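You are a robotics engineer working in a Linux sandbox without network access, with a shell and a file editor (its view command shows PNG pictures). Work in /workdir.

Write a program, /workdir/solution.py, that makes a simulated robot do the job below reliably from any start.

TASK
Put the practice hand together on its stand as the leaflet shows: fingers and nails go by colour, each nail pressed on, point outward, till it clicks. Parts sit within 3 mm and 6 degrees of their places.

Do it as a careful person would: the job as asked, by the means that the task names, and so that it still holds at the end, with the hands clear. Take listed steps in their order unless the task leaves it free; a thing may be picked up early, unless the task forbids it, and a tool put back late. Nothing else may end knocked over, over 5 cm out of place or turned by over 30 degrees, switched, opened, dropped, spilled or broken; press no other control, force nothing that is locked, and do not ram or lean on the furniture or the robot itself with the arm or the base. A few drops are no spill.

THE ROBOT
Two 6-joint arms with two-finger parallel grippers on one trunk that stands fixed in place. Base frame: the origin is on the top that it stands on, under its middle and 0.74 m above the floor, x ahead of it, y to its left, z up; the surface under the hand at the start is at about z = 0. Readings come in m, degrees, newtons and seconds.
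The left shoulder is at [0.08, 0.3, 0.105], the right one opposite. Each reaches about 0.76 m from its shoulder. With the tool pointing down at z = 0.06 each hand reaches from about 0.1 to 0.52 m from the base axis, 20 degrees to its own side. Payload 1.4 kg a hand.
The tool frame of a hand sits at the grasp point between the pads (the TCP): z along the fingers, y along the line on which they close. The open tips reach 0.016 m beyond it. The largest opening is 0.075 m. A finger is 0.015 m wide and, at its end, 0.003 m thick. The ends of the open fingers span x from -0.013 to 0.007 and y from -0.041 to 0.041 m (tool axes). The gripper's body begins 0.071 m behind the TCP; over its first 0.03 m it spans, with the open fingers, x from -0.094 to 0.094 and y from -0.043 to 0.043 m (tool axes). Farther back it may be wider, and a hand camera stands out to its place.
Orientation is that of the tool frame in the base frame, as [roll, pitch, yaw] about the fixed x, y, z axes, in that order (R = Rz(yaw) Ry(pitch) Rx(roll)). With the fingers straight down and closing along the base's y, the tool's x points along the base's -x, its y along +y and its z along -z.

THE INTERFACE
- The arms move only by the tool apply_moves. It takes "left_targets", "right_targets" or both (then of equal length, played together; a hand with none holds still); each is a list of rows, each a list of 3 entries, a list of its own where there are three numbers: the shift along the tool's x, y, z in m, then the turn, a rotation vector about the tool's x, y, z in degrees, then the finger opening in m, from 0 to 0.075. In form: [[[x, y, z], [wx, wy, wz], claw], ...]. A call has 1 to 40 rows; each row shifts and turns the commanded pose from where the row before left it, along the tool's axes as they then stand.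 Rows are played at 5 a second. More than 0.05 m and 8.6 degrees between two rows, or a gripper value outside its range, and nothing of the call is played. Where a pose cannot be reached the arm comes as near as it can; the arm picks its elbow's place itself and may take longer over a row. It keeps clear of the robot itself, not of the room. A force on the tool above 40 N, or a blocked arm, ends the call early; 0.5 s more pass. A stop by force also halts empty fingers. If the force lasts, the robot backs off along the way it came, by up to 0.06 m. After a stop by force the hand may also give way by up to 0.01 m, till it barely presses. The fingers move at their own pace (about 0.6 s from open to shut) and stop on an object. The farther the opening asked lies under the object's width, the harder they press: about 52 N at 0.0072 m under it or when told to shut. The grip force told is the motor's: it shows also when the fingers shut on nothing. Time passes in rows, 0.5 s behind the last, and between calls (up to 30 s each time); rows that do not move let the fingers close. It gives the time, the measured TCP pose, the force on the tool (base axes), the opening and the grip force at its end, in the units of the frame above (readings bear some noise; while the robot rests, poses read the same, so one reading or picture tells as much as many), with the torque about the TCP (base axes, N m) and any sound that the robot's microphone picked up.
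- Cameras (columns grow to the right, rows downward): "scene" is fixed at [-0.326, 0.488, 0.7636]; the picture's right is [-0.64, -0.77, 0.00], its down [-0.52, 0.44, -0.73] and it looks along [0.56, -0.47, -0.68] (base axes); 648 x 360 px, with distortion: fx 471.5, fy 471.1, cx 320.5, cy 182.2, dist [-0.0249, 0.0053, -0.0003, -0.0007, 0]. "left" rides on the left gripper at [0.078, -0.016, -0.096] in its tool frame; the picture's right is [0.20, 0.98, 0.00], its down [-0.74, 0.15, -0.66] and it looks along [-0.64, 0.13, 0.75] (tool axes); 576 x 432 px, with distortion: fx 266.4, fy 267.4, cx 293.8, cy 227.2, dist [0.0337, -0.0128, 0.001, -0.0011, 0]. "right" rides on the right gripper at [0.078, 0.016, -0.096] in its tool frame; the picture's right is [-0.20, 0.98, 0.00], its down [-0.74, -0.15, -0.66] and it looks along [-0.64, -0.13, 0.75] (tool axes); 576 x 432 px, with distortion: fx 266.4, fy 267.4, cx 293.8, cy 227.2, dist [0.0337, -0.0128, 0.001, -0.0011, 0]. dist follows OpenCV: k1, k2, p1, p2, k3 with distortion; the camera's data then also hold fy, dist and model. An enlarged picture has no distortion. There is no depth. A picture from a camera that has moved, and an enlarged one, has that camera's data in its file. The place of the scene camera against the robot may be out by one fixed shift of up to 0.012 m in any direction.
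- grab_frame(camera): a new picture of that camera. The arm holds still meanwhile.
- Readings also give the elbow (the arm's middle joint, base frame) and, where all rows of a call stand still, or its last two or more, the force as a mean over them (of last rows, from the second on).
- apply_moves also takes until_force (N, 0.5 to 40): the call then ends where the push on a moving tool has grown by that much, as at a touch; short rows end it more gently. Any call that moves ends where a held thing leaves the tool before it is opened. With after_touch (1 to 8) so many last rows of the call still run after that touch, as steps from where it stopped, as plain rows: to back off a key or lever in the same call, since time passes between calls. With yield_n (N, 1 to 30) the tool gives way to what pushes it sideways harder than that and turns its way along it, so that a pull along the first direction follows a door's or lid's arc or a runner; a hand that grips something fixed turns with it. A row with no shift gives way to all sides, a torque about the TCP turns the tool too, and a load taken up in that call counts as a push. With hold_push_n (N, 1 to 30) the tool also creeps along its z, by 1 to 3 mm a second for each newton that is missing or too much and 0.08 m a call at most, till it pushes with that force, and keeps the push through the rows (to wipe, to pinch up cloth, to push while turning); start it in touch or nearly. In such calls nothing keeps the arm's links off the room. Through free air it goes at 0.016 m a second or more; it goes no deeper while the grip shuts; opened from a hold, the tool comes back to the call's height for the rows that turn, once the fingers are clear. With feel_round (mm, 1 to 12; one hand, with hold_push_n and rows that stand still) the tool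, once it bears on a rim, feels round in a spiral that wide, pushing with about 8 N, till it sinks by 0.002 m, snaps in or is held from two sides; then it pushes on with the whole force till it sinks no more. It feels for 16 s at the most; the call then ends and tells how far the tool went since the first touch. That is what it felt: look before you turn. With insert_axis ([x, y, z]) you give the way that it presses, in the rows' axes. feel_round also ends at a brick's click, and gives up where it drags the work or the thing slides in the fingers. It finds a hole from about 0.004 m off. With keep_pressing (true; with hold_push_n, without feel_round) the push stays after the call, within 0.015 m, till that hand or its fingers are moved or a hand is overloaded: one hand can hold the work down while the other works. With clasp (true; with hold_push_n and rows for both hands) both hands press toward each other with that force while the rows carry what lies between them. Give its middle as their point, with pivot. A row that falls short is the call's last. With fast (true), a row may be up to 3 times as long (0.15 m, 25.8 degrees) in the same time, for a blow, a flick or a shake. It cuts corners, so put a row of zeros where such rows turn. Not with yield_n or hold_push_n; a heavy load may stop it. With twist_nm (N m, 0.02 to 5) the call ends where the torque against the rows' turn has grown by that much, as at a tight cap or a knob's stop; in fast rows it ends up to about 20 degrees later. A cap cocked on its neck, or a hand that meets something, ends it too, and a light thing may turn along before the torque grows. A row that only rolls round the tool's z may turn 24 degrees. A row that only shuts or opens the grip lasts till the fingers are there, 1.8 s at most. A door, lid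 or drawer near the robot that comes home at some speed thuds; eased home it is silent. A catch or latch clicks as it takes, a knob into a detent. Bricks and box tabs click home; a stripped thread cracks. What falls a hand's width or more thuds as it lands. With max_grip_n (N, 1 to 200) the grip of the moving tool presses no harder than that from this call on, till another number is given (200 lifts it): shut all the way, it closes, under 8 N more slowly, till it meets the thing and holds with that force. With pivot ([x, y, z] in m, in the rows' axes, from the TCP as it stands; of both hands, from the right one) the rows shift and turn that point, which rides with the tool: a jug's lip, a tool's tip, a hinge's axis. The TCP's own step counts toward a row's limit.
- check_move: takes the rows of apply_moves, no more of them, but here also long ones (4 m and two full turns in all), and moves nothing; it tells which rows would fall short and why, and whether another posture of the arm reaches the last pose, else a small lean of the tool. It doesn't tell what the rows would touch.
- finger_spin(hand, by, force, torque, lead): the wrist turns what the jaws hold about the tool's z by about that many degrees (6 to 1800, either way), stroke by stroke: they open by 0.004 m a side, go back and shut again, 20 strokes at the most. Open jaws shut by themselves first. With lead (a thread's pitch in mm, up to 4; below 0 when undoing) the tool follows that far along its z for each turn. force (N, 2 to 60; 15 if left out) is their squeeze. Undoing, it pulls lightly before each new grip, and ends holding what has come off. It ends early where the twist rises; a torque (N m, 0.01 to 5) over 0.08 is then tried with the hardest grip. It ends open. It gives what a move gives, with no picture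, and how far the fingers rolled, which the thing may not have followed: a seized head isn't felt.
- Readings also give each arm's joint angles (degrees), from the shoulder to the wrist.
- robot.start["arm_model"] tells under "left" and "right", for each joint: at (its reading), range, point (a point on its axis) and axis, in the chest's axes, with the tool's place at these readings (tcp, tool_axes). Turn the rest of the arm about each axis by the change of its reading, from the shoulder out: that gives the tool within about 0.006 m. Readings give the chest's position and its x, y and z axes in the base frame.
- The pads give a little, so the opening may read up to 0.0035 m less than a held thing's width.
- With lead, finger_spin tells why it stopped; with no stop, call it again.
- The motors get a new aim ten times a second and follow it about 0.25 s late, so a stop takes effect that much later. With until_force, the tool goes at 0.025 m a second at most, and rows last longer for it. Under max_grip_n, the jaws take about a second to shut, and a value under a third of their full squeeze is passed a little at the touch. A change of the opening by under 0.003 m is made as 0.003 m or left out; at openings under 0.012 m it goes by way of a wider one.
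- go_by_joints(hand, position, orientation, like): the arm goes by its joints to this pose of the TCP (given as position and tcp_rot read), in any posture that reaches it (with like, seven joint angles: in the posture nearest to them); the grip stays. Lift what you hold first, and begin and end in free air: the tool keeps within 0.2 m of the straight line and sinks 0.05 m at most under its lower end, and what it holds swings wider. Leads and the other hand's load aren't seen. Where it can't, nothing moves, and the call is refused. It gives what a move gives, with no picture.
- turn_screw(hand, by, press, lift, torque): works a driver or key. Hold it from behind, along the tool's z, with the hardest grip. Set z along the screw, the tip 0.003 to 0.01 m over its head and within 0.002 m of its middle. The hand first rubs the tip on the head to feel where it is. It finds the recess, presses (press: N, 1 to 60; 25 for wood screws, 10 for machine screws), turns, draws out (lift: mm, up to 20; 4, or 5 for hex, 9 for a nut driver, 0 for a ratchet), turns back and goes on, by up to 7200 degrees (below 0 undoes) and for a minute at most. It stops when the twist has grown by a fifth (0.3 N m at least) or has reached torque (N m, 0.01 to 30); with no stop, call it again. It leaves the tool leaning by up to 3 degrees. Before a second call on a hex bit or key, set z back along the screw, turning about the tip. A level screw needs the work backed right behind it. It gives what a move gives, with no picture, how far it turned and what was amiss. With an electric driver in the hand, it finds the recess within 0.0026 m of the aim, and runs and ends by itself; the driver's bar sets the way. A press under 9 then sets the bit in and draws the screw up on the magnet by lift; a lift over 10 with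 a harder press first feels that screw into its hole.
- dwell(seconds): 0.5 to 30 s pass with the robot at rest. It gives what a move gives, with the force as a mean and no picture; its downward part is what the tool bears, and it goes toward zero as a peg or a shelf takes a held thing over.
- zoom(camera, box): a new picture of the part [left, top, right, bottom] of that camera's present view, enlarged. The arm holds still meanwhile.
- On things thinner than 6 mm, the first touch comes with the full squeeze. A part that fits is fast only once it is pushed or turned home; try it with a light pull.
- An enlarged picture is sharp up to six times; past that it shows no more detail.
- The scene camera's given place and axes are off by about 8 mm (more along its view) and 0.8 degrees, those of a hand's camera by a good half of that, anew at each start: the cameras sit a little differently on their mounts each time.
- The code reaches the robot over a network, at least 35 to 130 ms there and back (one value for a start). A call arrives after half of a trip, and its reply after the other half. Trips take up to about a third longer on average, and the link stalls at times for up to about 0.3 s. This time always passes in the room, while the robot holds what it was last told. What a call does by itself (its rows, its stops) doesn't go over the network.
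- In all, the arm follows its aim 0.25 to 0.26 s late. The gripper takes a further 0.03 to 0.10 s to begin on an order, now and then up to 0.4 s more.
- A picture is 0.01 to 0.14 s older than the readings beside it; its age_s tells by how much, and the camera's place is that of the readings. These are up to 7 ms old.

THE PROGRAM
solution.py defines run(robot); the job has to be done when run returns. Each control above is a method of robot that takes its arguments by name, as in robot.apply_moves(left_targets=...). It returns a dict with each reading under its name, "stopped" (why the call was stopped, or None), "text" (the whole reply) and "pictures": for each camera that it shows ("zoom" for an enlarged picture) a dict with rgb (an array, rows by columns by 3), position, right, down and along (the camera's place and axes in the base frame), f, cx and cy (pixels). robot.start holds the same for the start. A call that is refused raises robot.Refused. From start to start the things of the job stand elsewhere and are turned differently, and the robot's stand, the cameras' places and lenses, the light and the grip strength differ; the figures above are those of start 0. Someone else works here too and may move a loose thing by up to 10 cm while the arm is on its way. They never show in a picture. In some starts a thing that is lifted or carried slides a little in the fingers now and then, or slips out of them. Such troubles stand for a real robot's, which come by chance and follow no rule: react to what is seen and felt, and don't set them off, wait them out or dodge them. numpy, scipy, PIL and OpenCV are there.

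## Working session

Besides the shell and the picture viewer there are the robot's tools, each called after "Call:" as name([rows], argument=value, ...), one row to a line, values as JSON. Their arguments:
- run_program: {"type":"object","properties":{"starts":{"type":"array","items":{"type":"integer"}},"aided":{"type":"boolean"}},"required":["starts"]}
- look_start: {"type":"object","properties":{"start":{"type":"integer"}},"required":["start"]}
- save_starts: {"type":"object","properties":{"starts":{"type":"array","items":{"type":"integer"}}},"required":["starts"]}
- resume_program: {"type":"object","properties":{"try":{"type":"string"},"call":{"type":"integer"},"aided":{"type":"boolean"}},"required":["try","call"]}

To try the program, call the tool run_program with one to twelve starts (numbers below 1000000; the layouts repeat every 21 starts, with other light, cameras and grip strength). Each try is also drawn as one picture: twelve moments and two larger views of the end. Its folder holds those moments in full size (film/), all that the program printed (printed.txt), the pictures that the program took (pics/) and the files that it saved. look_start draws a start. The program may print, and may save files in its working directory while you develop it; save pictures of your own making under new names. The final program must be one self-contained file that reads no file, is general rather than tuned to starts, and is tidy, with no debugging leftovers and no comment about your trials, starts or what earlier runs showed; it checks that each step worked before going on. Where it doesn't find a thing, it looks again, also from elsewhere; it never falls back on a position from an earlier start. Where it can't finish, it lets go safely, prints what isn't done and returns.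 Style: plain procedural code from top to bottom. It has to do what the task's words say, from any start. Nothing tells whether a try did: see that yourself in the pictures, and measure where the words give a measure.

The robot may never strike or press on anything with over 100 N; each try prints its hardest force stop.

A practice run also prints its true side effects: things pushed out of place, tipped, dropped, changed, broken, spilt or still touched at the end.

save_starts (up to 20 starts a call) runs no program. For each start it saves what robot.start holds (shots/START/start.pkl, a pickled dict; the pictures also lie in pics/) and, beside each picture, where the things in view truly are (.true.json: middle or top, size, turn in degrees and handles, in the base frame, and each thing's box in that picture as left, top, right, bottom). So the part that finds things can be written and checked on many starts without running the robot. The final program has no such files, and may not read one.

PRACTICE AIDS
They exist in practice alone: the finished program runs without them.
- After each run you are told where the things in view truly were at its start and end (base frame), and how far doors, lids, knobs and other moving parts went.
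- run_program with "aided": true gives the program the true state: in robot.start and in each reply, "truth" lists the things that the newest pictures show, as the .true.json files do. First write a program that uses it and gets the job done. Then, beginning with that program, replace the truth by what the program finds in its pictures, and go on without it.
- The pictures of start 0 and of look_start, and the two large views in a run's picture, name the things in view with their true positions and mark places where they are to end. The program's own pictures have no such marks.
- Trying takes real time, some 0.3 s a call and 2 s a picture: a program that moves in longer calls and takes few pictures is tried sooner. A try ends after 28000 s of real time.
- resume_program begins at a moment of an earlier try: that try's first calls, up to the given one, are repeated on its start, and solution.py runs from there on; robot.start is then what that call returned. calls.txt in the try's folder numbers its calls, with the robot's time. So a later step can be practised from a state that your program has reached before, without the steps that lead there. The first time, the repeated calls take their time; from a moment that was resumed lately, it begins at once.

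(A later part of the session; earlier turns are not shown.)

```bash
cd /workdir && cat src/90_job.py src/95_run.py; cat hx.py; cat build.py; cat sol_dev.py; cat sl.sh
```

```text
# ---------------------------------------------------------------- the job

def new_camera(job, name):
    picture = job.robot.start["pictures"][name]
    camera = new_body(job, name, "camera")
    camera.focal, camera.centre = picture["f"], np.array([picture["cx"], picture["cy"]])
    camera.size = np.array(picture["rgb"].shape[1::-1], float)
    camera.nominal, camera.gains, camera.brightness = picture_pose(picture), np.ones(3, np.float32), 0.55
    return camera


def add_arm(job, side, foot):
    start = job.robot.start
    read, base = read_pose(start, side), shift(*foot, SHOULDER_HEIGHT)
    opening = float(np.clip(start[side + "_opening"], 0, WIDE_OPEN))
    q = joints_for(base, read)
    arm = Record(side=side, foot=np.r_[foot, 0], base=base, q=q, aim=q, lead=USUAL_LEAD, band=FRICTION_BAND, adrift=True,
                 play=np.zeros(6), errors=np.r_[np.zeros(12), USUAL_FOOTING], opening=opening, grip=opening,
                 slots=claim_slots(job, np.r_[BIAS_SPREAD, SLACK_SPREAD, FOOTING_SPREAD]), load=None, width=0.0, gape=opening, misses=0,
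                 angles=start[side + "_joint angles"])
    job.arms.append(arm)
    arm.jaws = new_body(job, side + " jaws", "jaws")
    assume(job, arm.jaws, np.eye(4), np.zeros(6), arm)
    learn(job, job.trunk, arm.jaws, read, certainty(2.5, 2.5, 2.5, np.inf, np.inf, np.inf))
    arm.camera = new_camera(job, side)
    arm.camera.nominal = inverse(read) @ arm.camera.nominal
    assume(job, arm.camera, arm.camera.nominal, spread(5, 5, 5, 0.4, 0.4, 0.4), arm)


def new_job(robot):
    job = Record(robot=robot, covariance=np.zeros((0, 0)), bodies=[], arms=[], clicks=0, setbacks=0, handled=0,
                 random=np.random.default_rng(0))
    job.trunk = new_body(job, "trunk", "trunk", trunk_shape())
    job.trunk.pose = np.eye(4)
    add_arm(job, "left", (0.06, 0.3))
    add_arm(job, "right", (0.06, -0.3))
    job.scene = new_camera(job, "scene")
    assume(job, job.scene, job.scene.nominal, spread(10, 10, 10, 0.7, 0.7, 0.7))
    job.leaflet = new_body(job, "leaflet", "leaflet", leaflet_shape())
    job.stand = new_body(job, "stand", "stand", stand_shape())
    job.holder = new_body(job, "tip holder", "holder", holder_shape())
    job.palm = new_body(job, "palm", "palm", palm_shape())
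    job.fingers = [new_body(job, colour + " finger", "finger", finger_shape(colour), colour) for colour in COLOURS]
    job.nails = [new_body(job, colour + " nail", "nail", nail_shape(colour), colour) for colour in COLOURS]
    job.palm.parent, job.palm.seat = job.stand, seat_on_stand()
    for finger, nail in zip(job.fingers, job.nails):
        finger.parent, finger.seat = job.palm, seat_on_palm(finger.colour)
        nail.parent, nail.seat = finger, seat_on_finger(nail.colour)
    job.parts = [job.palm] + job.fingers + job.nails
    job.things = [job.leaflet, job.stand, job.holder] + job.parts
    job.table = hull_map(np.array([arm.foot for arm in job.arms]), 0.03)
    map_free_space(job)
    return job



def advance(job, body):
    """Take the next step with a part. True once it is seen in its place."""
    for each in (body.parent, body):
        if not each.seen and not each.hand:
            find(job, each)
    offset = offset_of(body)
    body.seated = in_seat(body)
    body.clicked &= body.seated
    say('advance', body.name, mmdeg(offset), 'seated', body.seated, 'clicked', body.clicked, tr(body))
    if body.seated and body.kind == "nail" and not body.clicked:
        press_home(job, body)
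    elif body.seated and body.kind == "finger" and abs(offset[5]) > 2 * DEG:
        straighten(job, body)
    elif body.seated and (body.clicked or offset[Z] < 3 * MM):
        return True
    else:
        move(job, body)
    return False


def move(job, body):
    plan = plan_for(job, body)
    if not body.hand and body.pose[Z, Z] < -0.5 and body.kind == "nail":
        turn_over(job, plan, body)
    elif not body.hand:
        costs = pick_costs(job, plan, body, body.pose)
        if not np.isfinite(costs).any():
            pinch(job, plan, body)
        else:
            arm, grasp = cheapest(job, costs, plan.grasps)
            say('pick', arm.side, euler(grasp), 'cost %.1f' % costs.min())
            pick(job, arm, body, grasp, HANDLING[body.kind].width)
    elif (body.pose[Z, Z] > 0) and body.kind == "nail":
        hand_over(job, plan, body.hand)
    deliver(job, plan, body.hand)


def recover(job):
    """Free the hands from whatever they touch."""
    for arm in job.arms:
        if tool_pose(arm)[Z, 3] < 0.08:
            if arm.load is None and arm.grip == 0:
                set_opening(job, arm, arm.opening + 8 * MM)
            rise(job, arm, 0.03)


def persist(job, step, subject, tries):
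    """Repeat a step until it reports that it is done, freeing the hands after each setback."""
    job.setbacks, troubled = 0, False
    for _ in range(tries):
        try:
            if troubled:
                troubled = False
                recover(job)
            if step(job, subject):
                return True
        except (Setback, job.robot.Refused) as setback:
            print(f"Setback: {setback}.")
            say('SETBACK', setback)
            job.setbacks, troubled = job.setbacks + 1, True
    return False


def wake(job, arm):
    """Draw an arm in without swinging it, find where its camera sits, and lift it above all that may stand about."""
    renew_aim(job, arm)
    pass_through(job, arm, [np.r_[arm.q[0], LOOKOUT[1:]]])
    calibrate_camera(job, arm)
    pass_through(job, arm, [np.r_[arm.q[0], PERCH[1:]], parking(arm)])
    return True


def take_stock(job, things):
    """Look about until all things have been glimpsed. The leaflet is the one that the arms must know of."""
    return any(all(body.pose is not None for body in things) for _ in search(job, None)) or job.leaflet.pose is not None


def learn_arm(job, arm):
    """Learn an arm's errors by looking at the same things in several postures, first from afar."""
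    landmarks = [body for body in [job.stand, job.palm] + job.fingers if body.pose is not None]
    nearest = sorted(landmarks, key=lambda body: abs(length(body.pose[:3, 3] - arm.foot) - 0.33))[:3]
    used = []
    park(job, other_arm(job, arm))
    for body, distance in zip(nearest + nearest, (0.33, 0.26, 0.22, 0.22, 0.22)):
        direction = take_vantage(job, arm, corners_of(body), distance, used)
        if direction is not None:
            used.append(direction)
            survey(job, wide_view(job, arm.camera, 1))
            look_at(job, arm.camera, body)
    return True


def check_hand(job, parts):
    """Look over the parts on the stand from two sides. What does not show in its place counts as unseen."""
    used, unseen = [], list(parts)
    for body in parts:
        loosen(job, body, spread(0.5, 0.5, 0.5, 0.5, 0.5, 1.5))
    for _ in range(2):
        camera = go_to_look(job, np.vstack([corners_of(body) for body in parts]), 0.22, used, 55 * DEG)
        for body in parts:
            if look_at(job, camera, body):
                unseen = [each for each in unseen if each is not body]
    for body in unseen:
        body.seen = False
    return True


def clear_away(job, arm):
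    if arm.load is not None:
        plan = plan_for(job, arm.load)
        arm.misses = np.inf
        deliver(job, plan, arm)
    park(job, arm)
    return True


def assemble(job):
    """Put each part in its place in the leaflet's order. Returns those that are."""
    done = []
    for body in job.parts:
        if body is job.palm or any(body.parent is each for each in done):
            if persist(job, advance, body, 20):
                done.append(body)
                say('DONE', body.name, toff(body))
            else:
                say('FAILED', body.name, toff(body))
                for arm in job.arms:
                    persist(job, clear_away, arm, 3)
            checkpoint(job)
    return done


def run(robot):
    job, done = new_job(robot), []
    if all(persist(job, wake, arm, 3) for arm in job.arms) and persist(job, take_stock, job.things, 2):
        for arm in job.arms:
            persist(job, learn_arm, arm, 2)
        checkpoint(job)
        for _ in range(4):
            handled = job.handled
            done = assemble(job)
            if not done or job.handled == handled:
                break
            persist(job, check_hand, done, 2)
    for arm in job.arms:
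        persist(job, clear_away, arm, 3)
    missing = [body.name for body in job.parts if not any(body is each for each in done)]
    print("Not in place: " + ", ".join(missing) + "." if missing else "The hand is together.")
"dev harness: the program's source plus logging"
import glob,os,sys,time,pickle
SRC=os.environ.get('SRC','/workdir/src')
exec(compile(''.join(open(f).read() for f in sorted(glob.glob(SRC+'/*.py'))),'/workdir/v/all.py','exec'),globals())
np.set_printoptions(precision=1,suppress=True,linewidth=200)
H=Record(misses=[],calls=0,n=0,truth={},t=0,log=None,save=True,views=[],quiet=False,force=6,pull=2)
def say(*a):
    if H.log is None:H.log=open('log.txt','w')
    print('[%.0f]'%H.t,*a,file=H.log,flush=True)
def gap_to_shape(b,p):return gap_to_solids(b.shape.solids,p)
def mmdeg(v):return np.r_[v[:3]/MM,v[3:]/DEG]
class Spy:
    def __init__(s,r):s.r=r;s.start=r.start;s.Refused=r.Refused;s.note(r.start)
    def note(s,r):
        for o in r.get('truth') or []:H.truth[o['name']]=o
        H.t=r.get('t',H.t);return r
    def __getattr__(s,k):
        def f(**kw):
            H.calls+=1;r=s.note(getattr(s.r,k)(**kw))
            if r.get('stopped'):say('STOPPED',r['stopped'])
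            for l in r['text'].split('\n'):
                if not l.startswith(('left_','right_','t:','chest','left joints allow','right joints allow')) and k not in('zoom','grab_frame') and l.strip() and l!=r.get('stopped'):say('TEXT',l[:200])
            return r
        return f
def overlay(job,view,body,pose,col=(0,255,255),im=None):
    if im is None:im=np.ascontiguousarray((255*view.image[:,:,::-1]**.75).astype(np.uint8))
    line=outline(job,view,body,pose)
    for u in project(view,carry(pose,line.points)):cv2.circle(im,tuple(int(round(x*8)) for x in u),9,col,-1,cv2.LINE_AA,3)
    return im
_fit=fit_outline
def fit_outline(job,view,body,expected,prior,start=None):
    f=_fit(job,view,body,expected,prior,start)
    if H.quiet:return f
    H.n+=1
    if f:say('fit',H.n,view.camera.name,body.name,'m%.2f n%d s%.1f'%(f.match,f.count,f.surprise),mmdeg(step_between(view.pose@expected,view.pose@f.pose)))
    else:say('fit',H.n,view.camera.name,body.name,None)
    if H.save:
        im=overlay(job,view,body,expected,(255,0,0))
        if f:overlay(job,view,body,f.pose,im=im)
        cv2.imwrite('f%03d.jpg'%H.n,im)
        if f and H.save==2:pickle.dump(dict(image=(view.image*255+.5).astype(np.uint8),focal=view.focal,centre=view.centre,size=view.size,pose=view.pose,name=body.name,rel=f.pose,match=f.match,held=body.hand is not None),open('f%03d.pkl'%H.n,'wb'))
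    return f
def snap(job,camera,points=None,margin=.02):
    v=take_view(job,camera) if points is None else view_of(job,camera,np.array(points),margin);H.n+=1
    cv2.imwrite('f%03d.jpg'%H.n,(255*v.image[:,:,::-1]**.75).astype(np.uint8));say('snap',H.n);return v
def tname(b):return {'stand':'hand stand','holder':'tip holder','palm':'practice palm','leaflet':'leaflet'}.get(b.kind) or b.colour+(' almond nail' if b.kind=='nail' else ' ball thumb' if b.colour=='red' else ' ball finger')
def tpose(b):
    o=H.truth[tname(b)];T=shift(*o['centre'])@spin(Z,o['yaw']*DEG)
    if b.kind=='nail':return T@(spin(X,-o['tilt']*DEG) if o['tilt']<35 else spin(Y,o['tilt']*DEG))
    T=T@shift(z=-o['size'][2]/2)
    if b.kind=='palm':return T@shift(.0072,.0029)
    if b.kind=='finger':return T@shift(0,-o['size'][1]/2+.0064)
    return T
def tdiff(b):return mmdeg(step_between(tpose(b),place_of(b)))

def jump(job,arm,T):
    q=readings_for(arm,T);assert joint_room(q)>-.05,q/DEG
    return follow(job,arm,sweep(arm,arm.q,q))
def _pack(v,job):
    if isinstance(v,Record):
        for i,a in enumerate(job.arms):
            if v is a:return ('@arm',i)
        for i,b in enumerate(job.bodies):
            if v is b:return ('@body',i)
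        return ('@rec',{k:_pack(x,job) for k,x in vars(v).items() if not callable(x)})
    if isinstance(v,list):return [_pack(x,job) for x in v]
    if isinstance(v,dict):return {k:_pack(x,job) for k,x in v.items() if k not in('pictures','arm_model')}
    return v
def _unpack(v,job):
    if isinstance(v,tuple) and len(v)==2 and isinstance(v[0],str) and v[0][:1]=='@':
        return job.arms[v[1]] if v[0]=='@arm' else job.bodies[v[1]] if v[0]=='@body' else Record(**_unpack(v[1],job))
    if isinstance(v,list):return [_unpack(x,job) for x in v]
    if isinstance(v,dict):return {k:_unpack(x,job) for k,x in v.items()}
    return v
def checkpoint(job):
    np.save('misses.npy',np.array(H.misses))
    d=lambda r,skip:{k:_pack(v,job) for k,v in vars(r).items() if k not in skip}
    pickle.dump(dict(job=d(job,('robot','bodies','arms')),arms=[d(a,()) for a in job.arms],bodies=[d(b,('shape',)) for b in job.bodies],truth=H.truth,n=H.n),open('ck%d.pkl'%H.calls,'wb'));say('CHECKPOINT',H.calls)
def restore(robot,path):
    s=pickle.load(open('/workdir/runs/'+path,'rb'))
    job=new_job(Record(start=pickle.load(open('/workdir/shots/0/start.pkl','rb'))));job.robot=robot and Spy(robot)
    for r,d in zip([job]+job.arms+job.bodies,[s['job']]+s['arms']+s['bodies']):vars(r).update(_unpack(d,job))
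    H.truth=s['truth'];H.n=s['n'];H.calls=int(path.split('ck')[-1][:-4]);return job
def hull_table(job):
    pts=[corners_of(b) for b in job.parts+[job.stand,job.holder] if b.pose is not None]+[np.array([[.06,.4,0],[.06,-.4,0],[0,0,0]])]
    r,c=cells_of(np.vstack(pts),FINE);m=np.zeros(map_points(FINE).shape[:2],np.uint8)
    cv2.fillConvexPoly(m,cv2.convexHull(np.c_[c,r].astype(np.int32)),1);job.table=cv2.dilate(m,disc(25)[1])>0;job.known[:]=True
    if job.palm.pose[0,3]>.65:P=map_points(FINE);job.table=(P[...,1]<.36)&(P[...,1]>-.42)&(P[...,0]>0)
def tr(b):
    if tname(b) not in H.truth:return ''
    o=H.truth[tname(b)];return 'T %s yaw %d tilt %d'%(np.array(o['centre'])*1000,o['yaw'],o['tilt'])
def euler(P):return np.r_[P[:3,3]/MM,Rotation.from_matrix(P[:3,:3]).as_euler('ZXY',degrees=True)]
def toff(b):
    if b.parent is None or tname(b) not in H.truth or tname(b.parent) not in H.truth:return ''
    o=H.truth[tname(b)];S=tpose(b.parent)@b.seat;P=tpose(b)
    return 'TRUE off %s tilt %d'%(mmdeg(step_between(np.eye(4),inverse(S)@P))[[0,1,2,5]],o['tilt'])
H.obs=[];_learn=learn;_note=note_joints
def learn(job,camera,body,seen,information):
    a=camera.hand
    if a is not None and camera.kind=='camera':H.obs.append(dict(side=a.side,q=a.q.copy(),play=a.play,ways=getattr(a,'ways',np.zeros(6)).copy(),name=body.name,kind=body.kind,seen=seen,info=information,held=body.hand is not None,n=H.n,t=H.t,load=a.load and a.load.name,
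        true=tpose(body) if body.kind!='jaws' and tname(body) in H.truth else None,nominal=camera.nominal,mount=camera.pose.copy(),aim=a.aim.copy()))
    _learn(job,camera,body,seen,information)
def note_joints(job,arm,path):
    w=getattr(arm,'ways',np.zeros(6));b=arm.q
    for q in np.atleast_2d(path):w=np.clip(w+(q-b)/(.15*DEG),-1,1);b=q
    arm.ways=w;_note(job,arm,path)
def dump():pickle.dump(H.obs,open('obs.pkl','wb'))
_survey=survey
def survey(job,view):
    q=H.quiet;H.quiet=True;_survey(job,view);H.quiet=q;H.n+=1
    im=np.ascontiguousarray((255*view.image[:,:,::-1]**.75).astype(np.uint8))
    for b in job.things:
        if b.pose is not None:overlay(job,view,b,inverse(view.pose)@place_of(b),(0,255,255) if b.likeness else (0,0,255),im)
    cv2.imwrite('f%03d.jpg'%H.n,im)
    say('survey',H.n,view.camera.name,' '.join('--' if b.pose is None else '%d'%length(tdiff(b)[:2]) if tname(b) in H.truth else '?' for b in job.things))
_tg=try_guesses
def try_guesses(job,view,body,guesses,spreads):
    q=H.quiet;H.quiet=True;r=_tg(job,view,body,guesses,spreads);H.quiet=q
    if not q and H.save:
        H.n+=1;cv2.imwrite('f%03d.jpg'%H.n,overlay(job,view,body,inverse(view.pose)@guesses[0].pose));say('guessed',H.n,guesses[0].fit and 'm%.2f n%d'%(guesses[0].fit.match,guesses[0].fit.count))
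    return r
import glob,sys
s=''.join(open(f).read() for f in sorted(glob.glob('/workdir/src/*.py'))).rstrip()+'\n'
open('/workdir/v/all.py','w').write(s)
if len(sys.argv)>1:open(sys.argv[1],'w').write(s)
import sys; sys.path.insert(0,'/workdir')
import hx,traceback
def run(robot):
    try:hx.run(hx.Spy(robot))
    except Exception:hx.say('EXC',traceback.format_exc()[-1200:])
    hx.say('END calls',hx.H.calls,'cpu',hx.time.process_time())
#!/bin/bash
# very short logs: sl.sh run lines width starts...
r=$1;n=$2;w=$3;shift 3
for s in "$@"; do echo == $s; grep -av "] fit\|] snap\|CHECK\|] guessed\| force \|renewed\|peek\|] guesses\|] before\|] glimpse\|] shut" runs/${r}_start$s/log.txt | sed 's/seated False clicked False //; s/advance \([a-z ]*\) \[.*\] T/adv \1 T/; s/review \([a-z ]*\) \[[^]]*\]/rev/; s/np.float[0-9]*(\([^)]*\))/\1/g; s/  */ /g; s/\([0-9]\.[0-9]\)[0-9]*/\1/g; s/\[ /[/g; s/ \]/]/g' | cut -c1-$w | sed -n "${n}p"; done
```

```bash
cd /workdir && grep -a "before\|force\|pressed\|deliver\|advance yellow nail\|pick" runs/041_start19/log.txt | awk -F'[][]' '$2>=600' | cut -c1-170 | sed 's/  */ /g' | head -120
```

```text
[614] deliver [ -2.4 -3.5 15.4 -92.5 9.1 -179.3] seat 0.5 rest 1.9 [ 267. -103.]
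[638] before [-0.9 0.2 5.6 0.3 0.2 -0.1] TRUE off [-2.5 -0. 6.8 -2. ] tilt 3
[639] force 3 [-0. -1. -0.3]
[640] force 6 [ 0.4 -2. -0.7]
[640] force 10 [-0.2 -3.3 -1.9]
[642] force 14 [-1.2 -4.7 -2.6]
[643] pressed 0 0 False [-1.2 -4.7 -2.6] [-3.9 2.8 7. 0.9 1. -0.1] TRUE off [-5. 1.8 8.8 -2. ] tilt 2
[660] before [-1.9 1.9 6.2 0.3 0.6 0.1] TRUE off [-1.9 1.9 6.8 -2. ] tilt 3
[661] force 3 [ 0. -0.6 -0.5]
[662] force 6 [-0.1 -1.3 -1.2]
[662] force 10 [-0.7 -2.8 -2. ]
[664] force 14 [-1.3 -4.4 -3. ]
[665] pressed 0 0 False [-1.3 -4.4 -3. ] [-4.3 4.9 5.5 1. 1.1 0.1] TRUE off [-3.7 3.8 6.8 -3. ] tilt 3
[672] before [ 1.1 -0.4 6.4 -0.1 0.3 -0.4] TRUE off [ 1.9 -1.3 7.8 -3. ] tilt 3
[673] force 3 [ 1.1 -2.9 -1.1]
[674] force 6 [ 1.4 -3.1 -1.8]
[674] force 10 [ 1.3 -3.8 -2.6]
[676] pressed 0.7 0 False [ 1.3 -3.8 -2.6] [-2.3 -1.1 5.2 0.3 0.7 -0.4] TRUE off [-0.3 -0.3 6.8 -4. ] tilt 3
[687] before [-0.6 0.4 7.2 0.3 0.1 -0.4] TRUE off [ 0.6 -0.7 7.8 -4. ] tilt 3
[688] force 3 [ 0.1 -2.4 -2.3]
[689] force 6 [-0.1 -2.7 -3. ]
[690] force 10 [-0.9 -3.1 -4.2]
[691] force 14 [-1.7 -4.2 -5.8]
[693] pressed -0.7 0 False [-1.7 -4.2 -5.8] [-2.2 2.4 4.1 0.3 0.6 -0.2] TRUE off [ 0.3 -0.3 5.8 -5. ] tilt 3
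[702] before [ 0.5 1.4 6.1 -0.2 0.1 -0.1] TRUE off [ 0.3 0.3 6.8 -2. ] tilt 3
[703] force 3 [ 0.3 -1.6 -2. ]
[704] force 6 [ 0.4 -2.3 -3.1]
[705] force 10 [ 0.2 -2.5 -4.3]
[706] force 14 [-0.3 -3.3 -5.2]
[707] force 18 [-0.6 -4.2 -8.5]
[709] pressed 0 0.8 False [-0.6 -4.2 -8.5] [-1. 2.2 0.7 -0.1 0.8 0. ] TRUE off [-0.3 -0.3 2.8 -3. ] tilt 3
[719] before [ 0.3 -0.9 5.9 0.5 0.4 -0.1] TRUE off [ 0. -0.7 -1.2 -2. ] tilt 3
[720] force 3 [ 0.5 -1.5 -3.2]
[721] force 6 [ 0.6 -1.5 -4. ]
[722] force 10 [-0.2 -2.1 -4.8]
[723] force 14 [-0.6 -2.5 -5.8]
[724] force 18 [-1.4 -3.8 -6.8]
[726] pressed 0 -0.8 False [-1.4 -3.8 -6.8] [-0.6 0. 2.7 -0. 0.5 0.1] TRUE off [ 0.6 -0.7 -2.2 -3. ] tilt 3
[729] advance yellow nail [-0.2 0.3 0.5 5.9 1.6 -2.7] seated True clicked False T [206. 127. 24.] yaw 106 tilt 7
[752] force 4 [-1. 0.7 -1.4]
[753] force 8 [-1.1 0.3 -2.5]
[754] force 12 [-1.4 0.5 -2.9]
[755] force 16 [-1.5 0.6 -3.3]
[756] force 20 [-1.7 0.5 -4.9]
[761] advance yellow nail [-0.3 0. -0.1 2.7 0.9 -3. ] seated True clicked True T [206. 126. 23.] yaw 106 tilt 3
[788] pick right [ -2.2 -3.6 15.4 -90. 8. 180. ] cost 0.6
[800] deliver [ -1.9 -2.6 16.9 -89.7 7.8 176.2] seat 0.5 rest 1.6 [347. 3.]
[816] before [ 1.2 -0.1 9. -1.1 -0.1 -0. ] TRUE off [ 0.7 -0.2 10.8 0. ] tilt 1
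[818] force 3 [-0.8 -6.4 -3. ]
[820] pressed 0 0 False [-0.8 -6.4 -3. ] [-6.8 2. 7.7 -1.3 1.9 0.1] TRUE off [-7.3 2.9 9.8 -0. ] tilt 2
[836] before [0.5 0.2 5.2 0.2 0.5 0. ] TRUE off [-0.3 0.8 7.8 -1. ] tilt 2
[837] force 3 [ 0.1 -0.4 -0.8]
[838] force 6 [ 0.2 -1.2 -2.2]
[839] force 10 [ 0.2 -1.8 -5.2]
[840] force 14 [ 0.1 -3. -8.7]
[842] pressed 0 0 True [ 0.1 -3. -8.7] [-0.3 -0.4 -0.3 0.1 0.5 -0.1] TRUE off [-0.3 -0.2 1.8 -1. ] tilt 1
[854] pick left [ -2.2 -5.1 15.8 -90. 8. -171. ] cost 0.7
[877] deliver [ -1.9 -4.8 16.4 -91.2 5.3 -173.7] seat 0.4 rest 1.8 [439. -27.]
[891] before [-0.2 -0.3 6.4 0.6 -0.4 -0.2] TRUE off [ 0.5 -1.2 6.8 -1. ] tilt 2
[892] force 3 [ 0.6 -0.3 -0.3]
[893] force 6 [ 1.1 -0.8 -0.8]
[894] force 10 [ 1.1 -1.2 -1. ]
[895] force 14 [ 1.4 -1.3 -1.5]
[896] force 18 [ 0.8 -1.1 -5.5]
[896] force 22 [ 1. -1.7 -6.2]
[898] pressed 0 0 True [ 1. -1.7 -6.2] [-0.6 0.3 1.7 0.4 -0. -0.3] TRUE off [ 0.5 -1.2 1.8 -1. ] tilt 3
[914] pick left [ 2.2 -3.6 15.4 -90. -8. 180. ] cost 1.0
[934] deliver [ 2.9 -3.2 13.7 -89.4 -13.2 179.7] seat 0.7 rest 1.9 [ 201. -167.]
[949] before [ 0.2 -0.2 6.7 -0.7 -0.3 -0.3] TRUE off [-0.2 -1.3 6.8 0. ] tilt 4
[950] force 3 [ 0.5 0.1 -0.1]
[950] force 6 [ 0.8 0.3 -0.2]
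[952] force 10 [ 1. 0.6 -0.5]
[952] force 14 [ 0.7 0.8 -1.9]
[953] force 18 [ 0.6 1.2 -4.1]
[954] force 22 [ 0.8 1.2 -4.6]
[956] pressed 0 0 False [ 0.8 1.2 -4.6] [ 0.3 0.7 3.4 -0.6 -0.2 -0.2] TRUE off [-0.8 -0.5 3.8 1. ] tilt 5
[968] force 4 [ 2.7 -2.2 -2.2]
[969] force 8 [ 3.7 -2.7 -3.5]
[980] force 4 [ 5.3 -2.5 -3.1]
[992] force 4 [ 2.7 -1.5 -2.8]
[993] force 8 [ 4.2 -2.6 -4.4]
[1004] force 4 [ 3.5 -1.6 -1.5]
[1005] force 8 [ 4.8 -2.5 -2.9]
[1016] force 4 [ 4.7 -2.4 -3.3]
[1027] force 4 [ 8. -5. -5.7]
[1038] force 4 [ 7.2 -4.2 -4.2]
[1050] force 4 [ 4.9 -2.6 -4.1]
[1061] force 4 [ 0.8 -0.7 -1.4]
[1062] force 8 [ 1.6 -1.3 -2.4]
[1063] force 12 [ 2.1 -1.6 -2.8]
[1064] force 16 [ 2.3 -2.1 -4.3]
[1065] force 20 [ 2.4 -2.4 -4.8]
[1066] force 24 [ 2.5 -2.7 -5.4]
[1067] force 28 [ 2.4 -2.8 -5.9]
[1068] force 32 [ 2.5 -2.8 -7.4]
[1081] advance yellow nail [-0.3 0.3 0.6 2.3 1.7 -2.1] seated True clicked True T [206. 126. 23.] yaw 107 tilt 3
```

```bash
cd /workdir && ./sl.sh 041 1,2000 120 25 | awk -F'[][]' '$2>=1141' | grep -av "survey\|examine" | head -90; ls runs/041_start25/*.pkl runs/041_start19/*.pkl
```

```text
[1141] adv red nail T [422. -13. 20.] yaw -115 tilt 100
[1141] SETBACK neither arm can reach
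[1141] adv red nail T [422. -13. 20.] yaw -115 tilt 100
[1141] SETBACK neither arm can reach
[1141] adv red nail T [422. -13. 20.] yaw -115 tilt 100
[1141] SETBACK neither arm can reach
[1141] adv red nail T [422. -13. 20.] yaw -115 tilt 100
[1141] SETBACK neither arm can reach
[1141] adv red nail T [422. -13. 20.] yaw -115 tilt 100
[1141] SETBACK neither arm can reach
[1141] adv red nail T [422. -13. 20.] yaw -115 tilt 100
[1141] SETBACK neither arm can reach
[1141] adv red nail T [422. -13. 20.] yaw -115 tilt 100
[1141] SETBACK neither arm can reach
[1141] adv red nail T [422. -13. 20.] yaw -115 tilt 100
[1141] SETBACK neither arm can reach
[1141] adv red nail T [422. -13. 20.] yaw -115 tilt 100
[1141] SETBACK neither arm can reach
[1141] FAILED red nail TRUE off [-14. 3.3 -1.2 -115.7] tilt 100
[1194] adv yellow nail T [90. 78. 6.] yaw 5 tilt 24
[1194] pick left [0. -7.8 14.6 -90. 0. -153.] cost 1.9
[1216] deliver [-0.2 -6.9 14.8 -90. 0.4 -154.] seat inf rest 2.1 [189. 51.]
[1227] rev TRUE off [-256.5 80.6 -15.2 91.5] tilt 24
[1227] adv yellow nail T [189. 51. 6.] yaw 119 tilt 24
[1227] pick right [-2.3 -6.5 15.7 -90. 8. -162.] cost 0.9
[1251] deliver [-2.5 -5.6 16.6 -88.6 8.1 -163.7] seat 0.7 rest 2.0 [183. 59.]
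[1279] TEXT heard: snap
[1282] pressed 0 0 True [-1.5 -3. -11.] [-1.1 0.5 0.2 0.7 -0.1 -0.2] TRUE off [-0.2 0.4 0.8 -1.] tilt 4
[1285] rev TRUE off [-0.6 -0.5 0.8 -0.] tilt 3
[1285] advance yellow nail [-0.1 0.1 1.3 1.7 -0.8 0.4] seated True clicked True T [454. 90. 22.] yaw 27 tilt 3
[1285] DONE yellow nail TRUE off [-0.6 -0.5 0.8 -0.] tilt 3
[1317] adv green nail T [326. -104. 6.] yaw 92 tilt 24
[1317] pick left [0. 0.1 15.1 90. 0. -171.] cost 1.1
[1342] deliver [0.5 0.8 14.3 90.3 1.2 -170.7] seat 0.4 rest 2.1 [315. 45.]
[1371] pressed 0 0 False [-1.9 2.5 -9.1] [-0. -0.2 0.6 -0.1 -0.1 -0.1] TRUE off [-0.5 0.3 0.8 1.] tilt 1
[1374] rev TRUE off [-0.2 0.1 1.8 1.] tilt 2
[1374] advance green nail [0.2 -0.4 0.7 -0.3 -0.8 -0.] seated True clicked False T [497. 114. 23.] yaw 8 tilt 2
[1386] rev TRUE off [-0.2 0.1 1.8 1.] tilt 2
[1386] advance green nail [0.1 -0.5 0.4 -1.9 -1.5 -0.2] seated True clicked False T [497. 114. 23.] yaw 8 tilt 2
[1395] TEXT heard: snap
[1400] rev TRUE off [-0.2 0.1 1.8 1.] tilt 7
[1400] advance green nail [0.1 -0.6 0.9 -5.4 -1.7 -0.5] seated True clicked True T [497. 114. 23.] yaw 8 tilt 7
[1400] DONE green nail TRUE off [-0.2 0.1 1.8 1.] tilt 7
[1417] adv blue nail T [229. -143. 6.] yaw 173 tilt 24
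[1417] pick left [-0. -7.2 15.1 90. 0. 144.] cost 1.4
[1431] deliver [-0. -7.5 13.8 90.2 -0.2 144.3] seat inf rest 1.8 [225. 71.]
[1452] adv blue nail T [222. 76. 5.] yaw -84 tilt 42
[1452] pick left [2.2 0.1 15.8 90. 8. -171.] cost 2.1
[1472] STOPPED stopped in row 3 (left hand): the held thing left the tool; the commanded pose is now the measured one
[1472] SETBACK the blue nail slipped out of the jaws
[1474] DESYNC left [-10.5 2.8 -17.9 2.5 1.2 -1.2] at [-32.8 4.8 130.1 43.5 28.7 -36.7]
[1475] SETBACK the left arm was held up
[1484] adv blue nail T [215. 33. 5.] yaw -46 tilt 42
[1484] pick right [4.7 -4.4 15.3 90. 16. 162.] cost 2.2
[1510] SETBACK the jaws missed the blue nail
[1523] adv blue nail T [225. 44. 6.] yaw 140 tilt 170
[1543] TEXT stops so far: 1, the hardest at 40 N
[1543] SETBACK the left arm stopped short
[1544] TEXT stops so far: 1, the hardest at 40 N
[1546] TEXT stops so far: 1, the hardest at 40 N
[1546] adv blue nail T [241. 28. 6.] yaw 138 tilt 170
[1548] TEXT stops so far: 1, the hardest at 40 N
[1553] TEXT stops so far: 1, the hardest at 40 N
[1554] TEXT stops so far: 1, the hardest at 40 N
[1560] TEXT stops so far: 1, the hardest at 40 N
[1560] SETBACK the blue nail is not where it was
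[1562] TEXT stops so far: 1, the hardest at 40 N
[1564] TEXT stops so far: 1, the hardest at 40 N
[1569] TEXT stops so far: 1, the hardest at 40 N
[1574] TEXT stops so far: 1, the hardest at 40 N
[1577] TEXT stops so far: 1, the hardest at 40 N
[1586] TEXT stops so far: 1, the hardest at 40 N
[1594] TEXT stops so far: 1, the hardest at 40 N
[1600] TEXT stops so far: 1, the hardest at 40 N
[1606] TEXT stops so far: 1, the hardest at 40 N
[1616] TEXT stops so far: 1, the hardest at 40 N
[1622] TEXT stops so far: 1, the hardest at 40 N
[1626] TEXT stops so far: 1, the hardest at 40 N
[1626] adv blue nail T [241. 28. 6.] yaw 138 tilt 170
[1626] pinch right merit -0.0 opening 24 [-0.6 -15. 11.4 -77.9 12.3 -153.4] [[-0. -9.6 3.6]]
[1644] TEXT stops so far: 1, the hardest at 40 N
[1644] SETBACK the blue nail is not where it was
[1646] TEXT stops so far: 1, the hardest at 40 N
[1649] TEXT stops so far: 1, the hardest at 40 N
[1656] TEXT stops so far: 1, the hardest at 40 N
[1663] TEXT stops so far: 1, the hardest at 40 N
[1668] TEXT stops so far: 1, the hardest at 40 N
[1674] TEXT stops so far: 1, the hardest at 40 N
[1682] TEXT stops so far: 1, the hardest at 40 N
[1686] TEXT stops so far: 1, the hardest at 40 N
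runs/041_start19/ck108.pkl
runs/041_start19/ck205.pkl
runs/041_start19/ck282.pkl
runs/041_start19/ck343.pkl
runs/041_start19/ck384.pkl
runs/041_start19/ck425.pkl
runs/041_start19/ck476.pkl
runs/041_start19/ck654.pkl
runs/041_start19/ck66.pkl
runs/041_start19/ck728.pkl
runs/041_start19/ck773.pkl
runs/041_start19/ck947.pkl
runs/041_start19/ck971.pkl
runs/041_start25/ck110.pkl
runs/041_start25/ck1260.pkl
runs/041_start25/ck1592.pkl
runs/041_start25/ck1612.pkl
runs/041_start25/ck232.pkl
runs/041_start25/ck272.pkl
runs/041_start25/ck2830.pkl
runs/041_start25/ck2835.pkl
runs/041_start25/ck2864.pkl
runs/041_start25/ck309.pkl
runs/041_start25/ck3861.pkl
runs/041_start25/ck4217.pkl
runs/041_start25/ck4233.pkl
runs/041_start25/ck453.pkl
runs/041_start25/ck4581.pkl
runs/041_start25/ck4600.pkl
runs/041_start25/ck4626.pkl
runs/041_start25/ck495.pkl
runs/041_start25/ck4995.pkl
runs/041_start25/ck5133.pkl
runs/041_start25/ck5349.pkl
runs/041_start25/ck542.pkl
runs/041_start25/ck824.pkl
runs/041_start25/ck906.pkl
runs/041_start25/ck980.pkl
```

```bash
cd /workdir && grep -l "feel_round" *.py src_0*/*.py 2>/dev/null; grep -l "feel_round" runs/*/calls.txt 2>/dev/null | head; ls; ./sl.sh 041 1,4000 150 25 | awk -F'[][]' '$2>=1686' | grep -av "survey\|examine\|stops so far\|neither arm" | head -70
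```

```text
__pycache__
ba1.py
ba2.py
ba3.py
ba4.py
ba5.py
ba6.py
build.py
cal1.py
cal2.py
col1.py
core.py
dev.py
e.py
e1.py
e2.py
ed.py
ex.py
f1.py
f2.py
g1.py
g2.py
hl1.py
hx.py
kin.py
lab.py
lf1.py
lf2.py
lg.sh
ls2.py
ls_truth.py
m_fing.py
m_nail.py
m_nail2.py
m_palm.py
m_palm2.py
m_stand.py
mock.py
mont.py
off.py
p1.py
p2.py
p3.py
p4.py
p5.py
pics
pr1.py
r2.py
r_fing.py
refine.py
rp1.py
runs
shots
sl.sh
sol_chain.py
sol_dev.py
sol_palm.py
solution.py
src
src_033
src_037
src_040
src_old1
src_old2
src_old3
start0
sv1.py
t1.py
t10.py
t11.py
t2.py
t3.py
t4.py
t5.py
t6.py
t7.py
t8.py
t9.py
v
[1765] adv blue nail T [241. 28. 6.] yaw 138 tilt 170
[1765] pick left [-2.2 0.1 15.8 90. -8. -171.] cost 0.3
[1775] SETBACK the blue nail is not where it was
[1793] adv blue nail T [241. 28. 6.] yaw 138 tilt 170
[1836] deliver [-0.6 -8. 13.8 -90.2 1.9 -145.3] seat inf rest 1.9 [295. -115.]
[1855] rev TRUE off [-208.9 -257.1 -15.2 96.4] tilt 24
[1855] adv blue nail T [294. -115. 6.] yaw 89 tilt 24
[1855] pick left [-2.2 -1.4 15.4 90. -8. 180.] cost 0.4
[1880] deliver [-1.9 -1.4 15.8 89.8 -7.6 -179.6] seat 0.2 rest 1.7 [267. 39.]
[1908] TEXT heard: snap
[1911] pressed 0 0 True [-2.2 2. -10.] [-0.4 0.2 -1.5 0.6 0.2 -0.1] TRUE off [-1. -1.3 0.8 1.] tilt 0
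[1914] rev TRUE off [-1. -1.3 0.8 1.] tilt 0
[1914] advance blue nail [-0.2 -0.2 -1.3 0.5 0. 0.1] seated True clicked True T [540. 105. 22.] yaw -9 tilt 0
[1914] DONE blue nail TRUE off [-1. -1.3 0.8 1.] tilt 0
[1932] adv purple nail T [136. 26. 6.] yaw 14 tilt 24
[1932] pick right [-0. -5.8 15.6 90. -0. 153.] cost 2.8
[1959] deliver [-0.8 -5.6 14.8 89.3 -3. 152.5] seat inf rest 2.9 [137. 53.]
[1973] rev TRUE off [-376.2 -225.2 -15.2 -91.5] tilt 24
[1973] adv purple nail T [138. 52. 6.] yaw -121 tilt 24
[1973] pick left [-4.3 -1.4 14.4 90. -16. 180.] cost 1.7
[1996] deliver [-8.3 -1.4 15.6 92.8 -30.3 -176.] seat 6.3 rest 2.9 [145. 23.]
[2012] adv purple nail T [143. 20. 5.] yaw -93 tilt 42
[2012] pick left [-4.4 -5.1 14.7 -90. 16. -171.] cost 3.8
[2031] SETBACK the jaws missed the purple nail
[2042] adv purple nail T [143. 28. 6.] yaw 82 tilt 170
[2042] pick left [-4.4 0.1 14.7 90. -16. -171.] cost 2.5
[2060] deliver [-4.8 -0. 16.6 90.4 -16.4 -170.7] seat 1.8 rest 2.9 [179. 29.]
[2068] rev TRUE off [-326.4 -229.3 -15.2 13.4] tilt 170
[2068] adv purple nail T [180. 25. 6.] yaw 94 tilt 170
[2068] pick left [-4.3 -1.4 14.4 90. -16. 180.] cost 1.8
[2085] deliver [-4.9 -4. 15.4 94.2 -17.2 -177.9] seat 0.8 rest 2.9 [171. 67.]
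[2090] DESYNC left [-6.7 6.8 -24.8 1. 2.5 -0.3] at [-18.2 56. 38.1 71.9 1.8 -84.4]
[2091] SETBACK the left arm was held up
[2092] adv purple nail T [564. 86. 54.] yaw 158 tilt 159
[2092] deliver [-4.9 -4. 15.4 94.2 -17.2 -177.9] seat 0.8 rest 3.2 [377. 149.]
[2097] SETBACK the left arm cannot reach
[2098] adv purple nail T [577. 74. 47.] yaw 156 tilt 161
[2098] deliver [-6.1 -3.9 19.9 94.7 -15.8 -169.9] seat 1.1 rest 3.4 [455. 217.]
[2115] rev TRUE off [-171.2 73. -15.2 -2.8] tilt 170
[2115] adv purple nail T [459. 219. 6.] yaw -50 tilt 170
[2115] pick left [-4.3 -1.4 14.4 90. -16. 180.] cost 2.1
[2129] SETBACK the jaws missed the purple nail
[2142] adv purple nail T [458. 223. 6.] yaw -49 tilt 170
[2142] pick left [-4.7 -0.6 15.3 -90. 16. 162.] cost 2.9
[2154] deliver [-2.9 -0.8 15. -96.1 9.3 164.4] seat inf rest 3.6 [413. 195.]
[2176] adv purple nail T [416. 204. 6.] yaw -51 tilt 170
[2226] deliver [-0.3 -9.1 12.6 -91.1 0.5 -137.1] seat inf rest 3.2 [277. 107.]
[2246] rev TRUE off [-278.8 -112.2 -15.2 -65.] tilt 24
[2246] adv purple nail T [277. 106. 6.] yaw -94 tilt 24
[2246] pick left [-4.5 -2.9 15.1 90. -16. 171.] cost 1.8
[2271] deliver [0.3 -3.1 15.1 92.2 -0.5 170.] seat inf rest 3.0 [243. 133.]
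[2278] rev TRUE off [-320.6 -103.9 -15.2 -54.2] tilt 24
[2278] adv purple nail T [244. 133. 6.] yaw -83 tilt 24
[2278] pick left [-4.3 -1.4 14.4 90. -16. 180.] cost 1.8
[2294] deliver [-4.7 -1. 14.1 92.1 -20.8 -177.2] seat 1.4 rest 3.0 [239. 147.]
[2307] STOPPED stopped in row 1 (left hand): the held thing left the tool; the commanded pose is now the measured one
[2307] SETBACK the purple nail slipped out of the jaws
[2365] adv purple nail T [589. 69. 18.] yaw 157 tilt 170
[2365] pinch left merit 0.3 opening 39 [-8.8 -1.7 8.3 13.1 -2.5 112.] [[-0.5 0. 3.7]]
[2380] SETBACK the purple nail is not where it was
[2390] adv purple nail T [589. 69. 18.] yaw 157 tilt 170
[2390] pinch left merit -0.5 opening 39 [-8.2 -1.3 11.2 13.4 -3.3 126.5] [[-1.3 0. 4.7]]
[2404] SETBACK the purple nail is not where it was
[2412] adv purple nail T [589. 69. 18.] yaw 157 tilt 170
[2412] pinch left merit -0.9 opening 39 [-6.7 -0. 13.4 8.1 -5. 141.7] [[-1.6 0. 5.3]]
[2426] SETBACK the purple nail is not where it was
[2443] adv purple nail T [589. 69. 18.] yaw 157 tilt 170
[2443] pinch left merit -1.3 opening 37 [-6.2 -0.5 13.8 10.7 -3.5 141.3] [[-1.1 0. 5.7]]
[2443] SETBACK the purple nail is out of reach
[2443] adv purple nail T [589. 69. 18.] yaw 157 tilt 170
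```

```bash
cd /workdir && grep -a "advance practice\|advance palm\|advance red finger\|STOPPED\|DESYNC\|DONE\|FAILED\|thud\|CHECK" runs/041_start25/log.txt | awk -F'[][]' '$2>=2400' | sed 's/  */ /g' | cut -c1-160 | head -60; sed -n 1,5p runs/041_start25/calls.txt
```

```text
[2443] FAILED purple nail TRUE off [19.2 -0.2 -3.2 15.7] tilt 170
[2479] CHECKPOINT 1592
[2492] advance palm [-0.7 1.1 -0.2 0.2 0.2 0.2] seated True clicked False T [515. -28. 23.] yaw 5 tilt 0
[2492] DONE palm TRUE off [-0.4 -0.1 0. 1. ] tilt 0
[2492] CHECKPOINT 1612
[2492] advance red finger [ 2. -0.5 0.4 0.2 -0.5 -1.5] seated True clicked False T [453. -12. 20.] yaw 64 tilt 0
[2492] DONE red finger TRUE off [ 0.1 1. -0.5 -3.2] tilt 0
[2492] CHECKPOINT 1612
[2492] DONE yellow finger TRUE off [ 0.3 -0.6 -0.5 -0.2] tilt 0
[2492] CHECKPOINT 1612
[4228] FAILED green finger TRUE off [-0.7 -0.3 -0.5 -2.5] tilt 0
[4237] CHECKPOINT 2830
[4254] DONE blue finger TRUE off [-1.1 0.2 -0.5 -2.2] tilt 0
[4254] CHECKPOINT 2835
[4291] DONE purple finger TRUE off [ 0.3 -0.3 -0.5 -1. ] tilt 0
[4291] CHECKPOINT 2864
[4343] STOPPED stopped in row 18 (right hand): the held thing left the tool; the commanded pose is now the measured one
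[4441] DESYNC left [ -7.9 -25.3 5.2 -3. -3.5 -4.5] at [-21.9 19.8 101.3 34.2 72.7 46.8]
[5299] FAILED red nail TRUE off [-6.8 12.3 22.8 13. ] tilt 9
[5318] CHECKPOINT 3861
[5371] DESYNC left [ 19. -1.9 -18. 1.5 -4.1 0.4] at [-27.3 33.4 77.4 72.3 19. 95.8]
[5578] DESYNC right [-12.4 47.9 60.9 -4.7 -9.6 9.6] at [-34. -7.5 77.2 46.5 -30. 94.5]
[5681] DESYNC right [-10.7 33.3 7.9 6.9 -2. -2.2] at [-40.8 -11. 71.9 76.3 -23.2 -64. ]
[5701] STOPPED stopped in row 1 (left hand): the held thing left the tool; the commanded pose is now the measured one
[5701] TEXT heard: thud
[5746] FAILED yellow nail TRUE off [ 0. -1.1 0.8 2. ] tilt 1
[5763] CHECKPOINT 4217
[5792] DONE blue nail TRUE off [ 0. -0.7 0.8 0. ] tilt 0
[5792] CHECKPOINT 4233
[6389] DONE purple nail TRUE off [-1. -0.2 1.8 -1. ] tilt 0
[6389] CHECKPOINT 4581
[6409] advance palm [-2.4 0.8 -0.8 0.3 0.4 0.4] seated True clicked False T [360. -12. 23.] yaw -46 tilt 0
[6409] DONE palm TRUE off [-0.6 -0.1 0. 1. ] tilt 0
[6409] CHECKPOINT 4600
[6412] advance red finger [ 0.2 -0.2 0.1 0.2 0. 3.5] seated True clicked False T [332. 46. 20.] yaw 18 tilt 0
[6442] advance red finger [ 0.5 -0.7 -0. -0. 0.1 0.6] seated True clicked False T [334. 46. 20.] yaw 17 tilt 0
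[6442] DONE red finger TRUE off [ 0.7 0.7 -0.5 1.8] tilt 0
[6442] CHECKPOINT 4626
[7200] FAILED yellow finger TRUE off [ 48.8 -112.9 -0.5 -28.2] tilt 0
[7206] CHECKPOINT 4995
[7428] DONE green finger TRUE off [ 0.8 0.6 -0.5 0.5] tilt 0
[7428] CHECKPOINT 5133
[7428] DONE blue finger TRUE off [ 1.1 0.2 -0.5 -0.2] tilt 0
[7428] CHECKPOINT 5133
[7620] DONE purple finger TRUE off [ 0.1 -0.1 -0.5 -1. ] tilt 0
[7620] CHECKPOINT 5349
1 0.9 s go_by_joints
2 3.5 s apply_moves
3 4.5 s apply_moves
4 4.5 s zoom
5 5.7 s apply_moves
```

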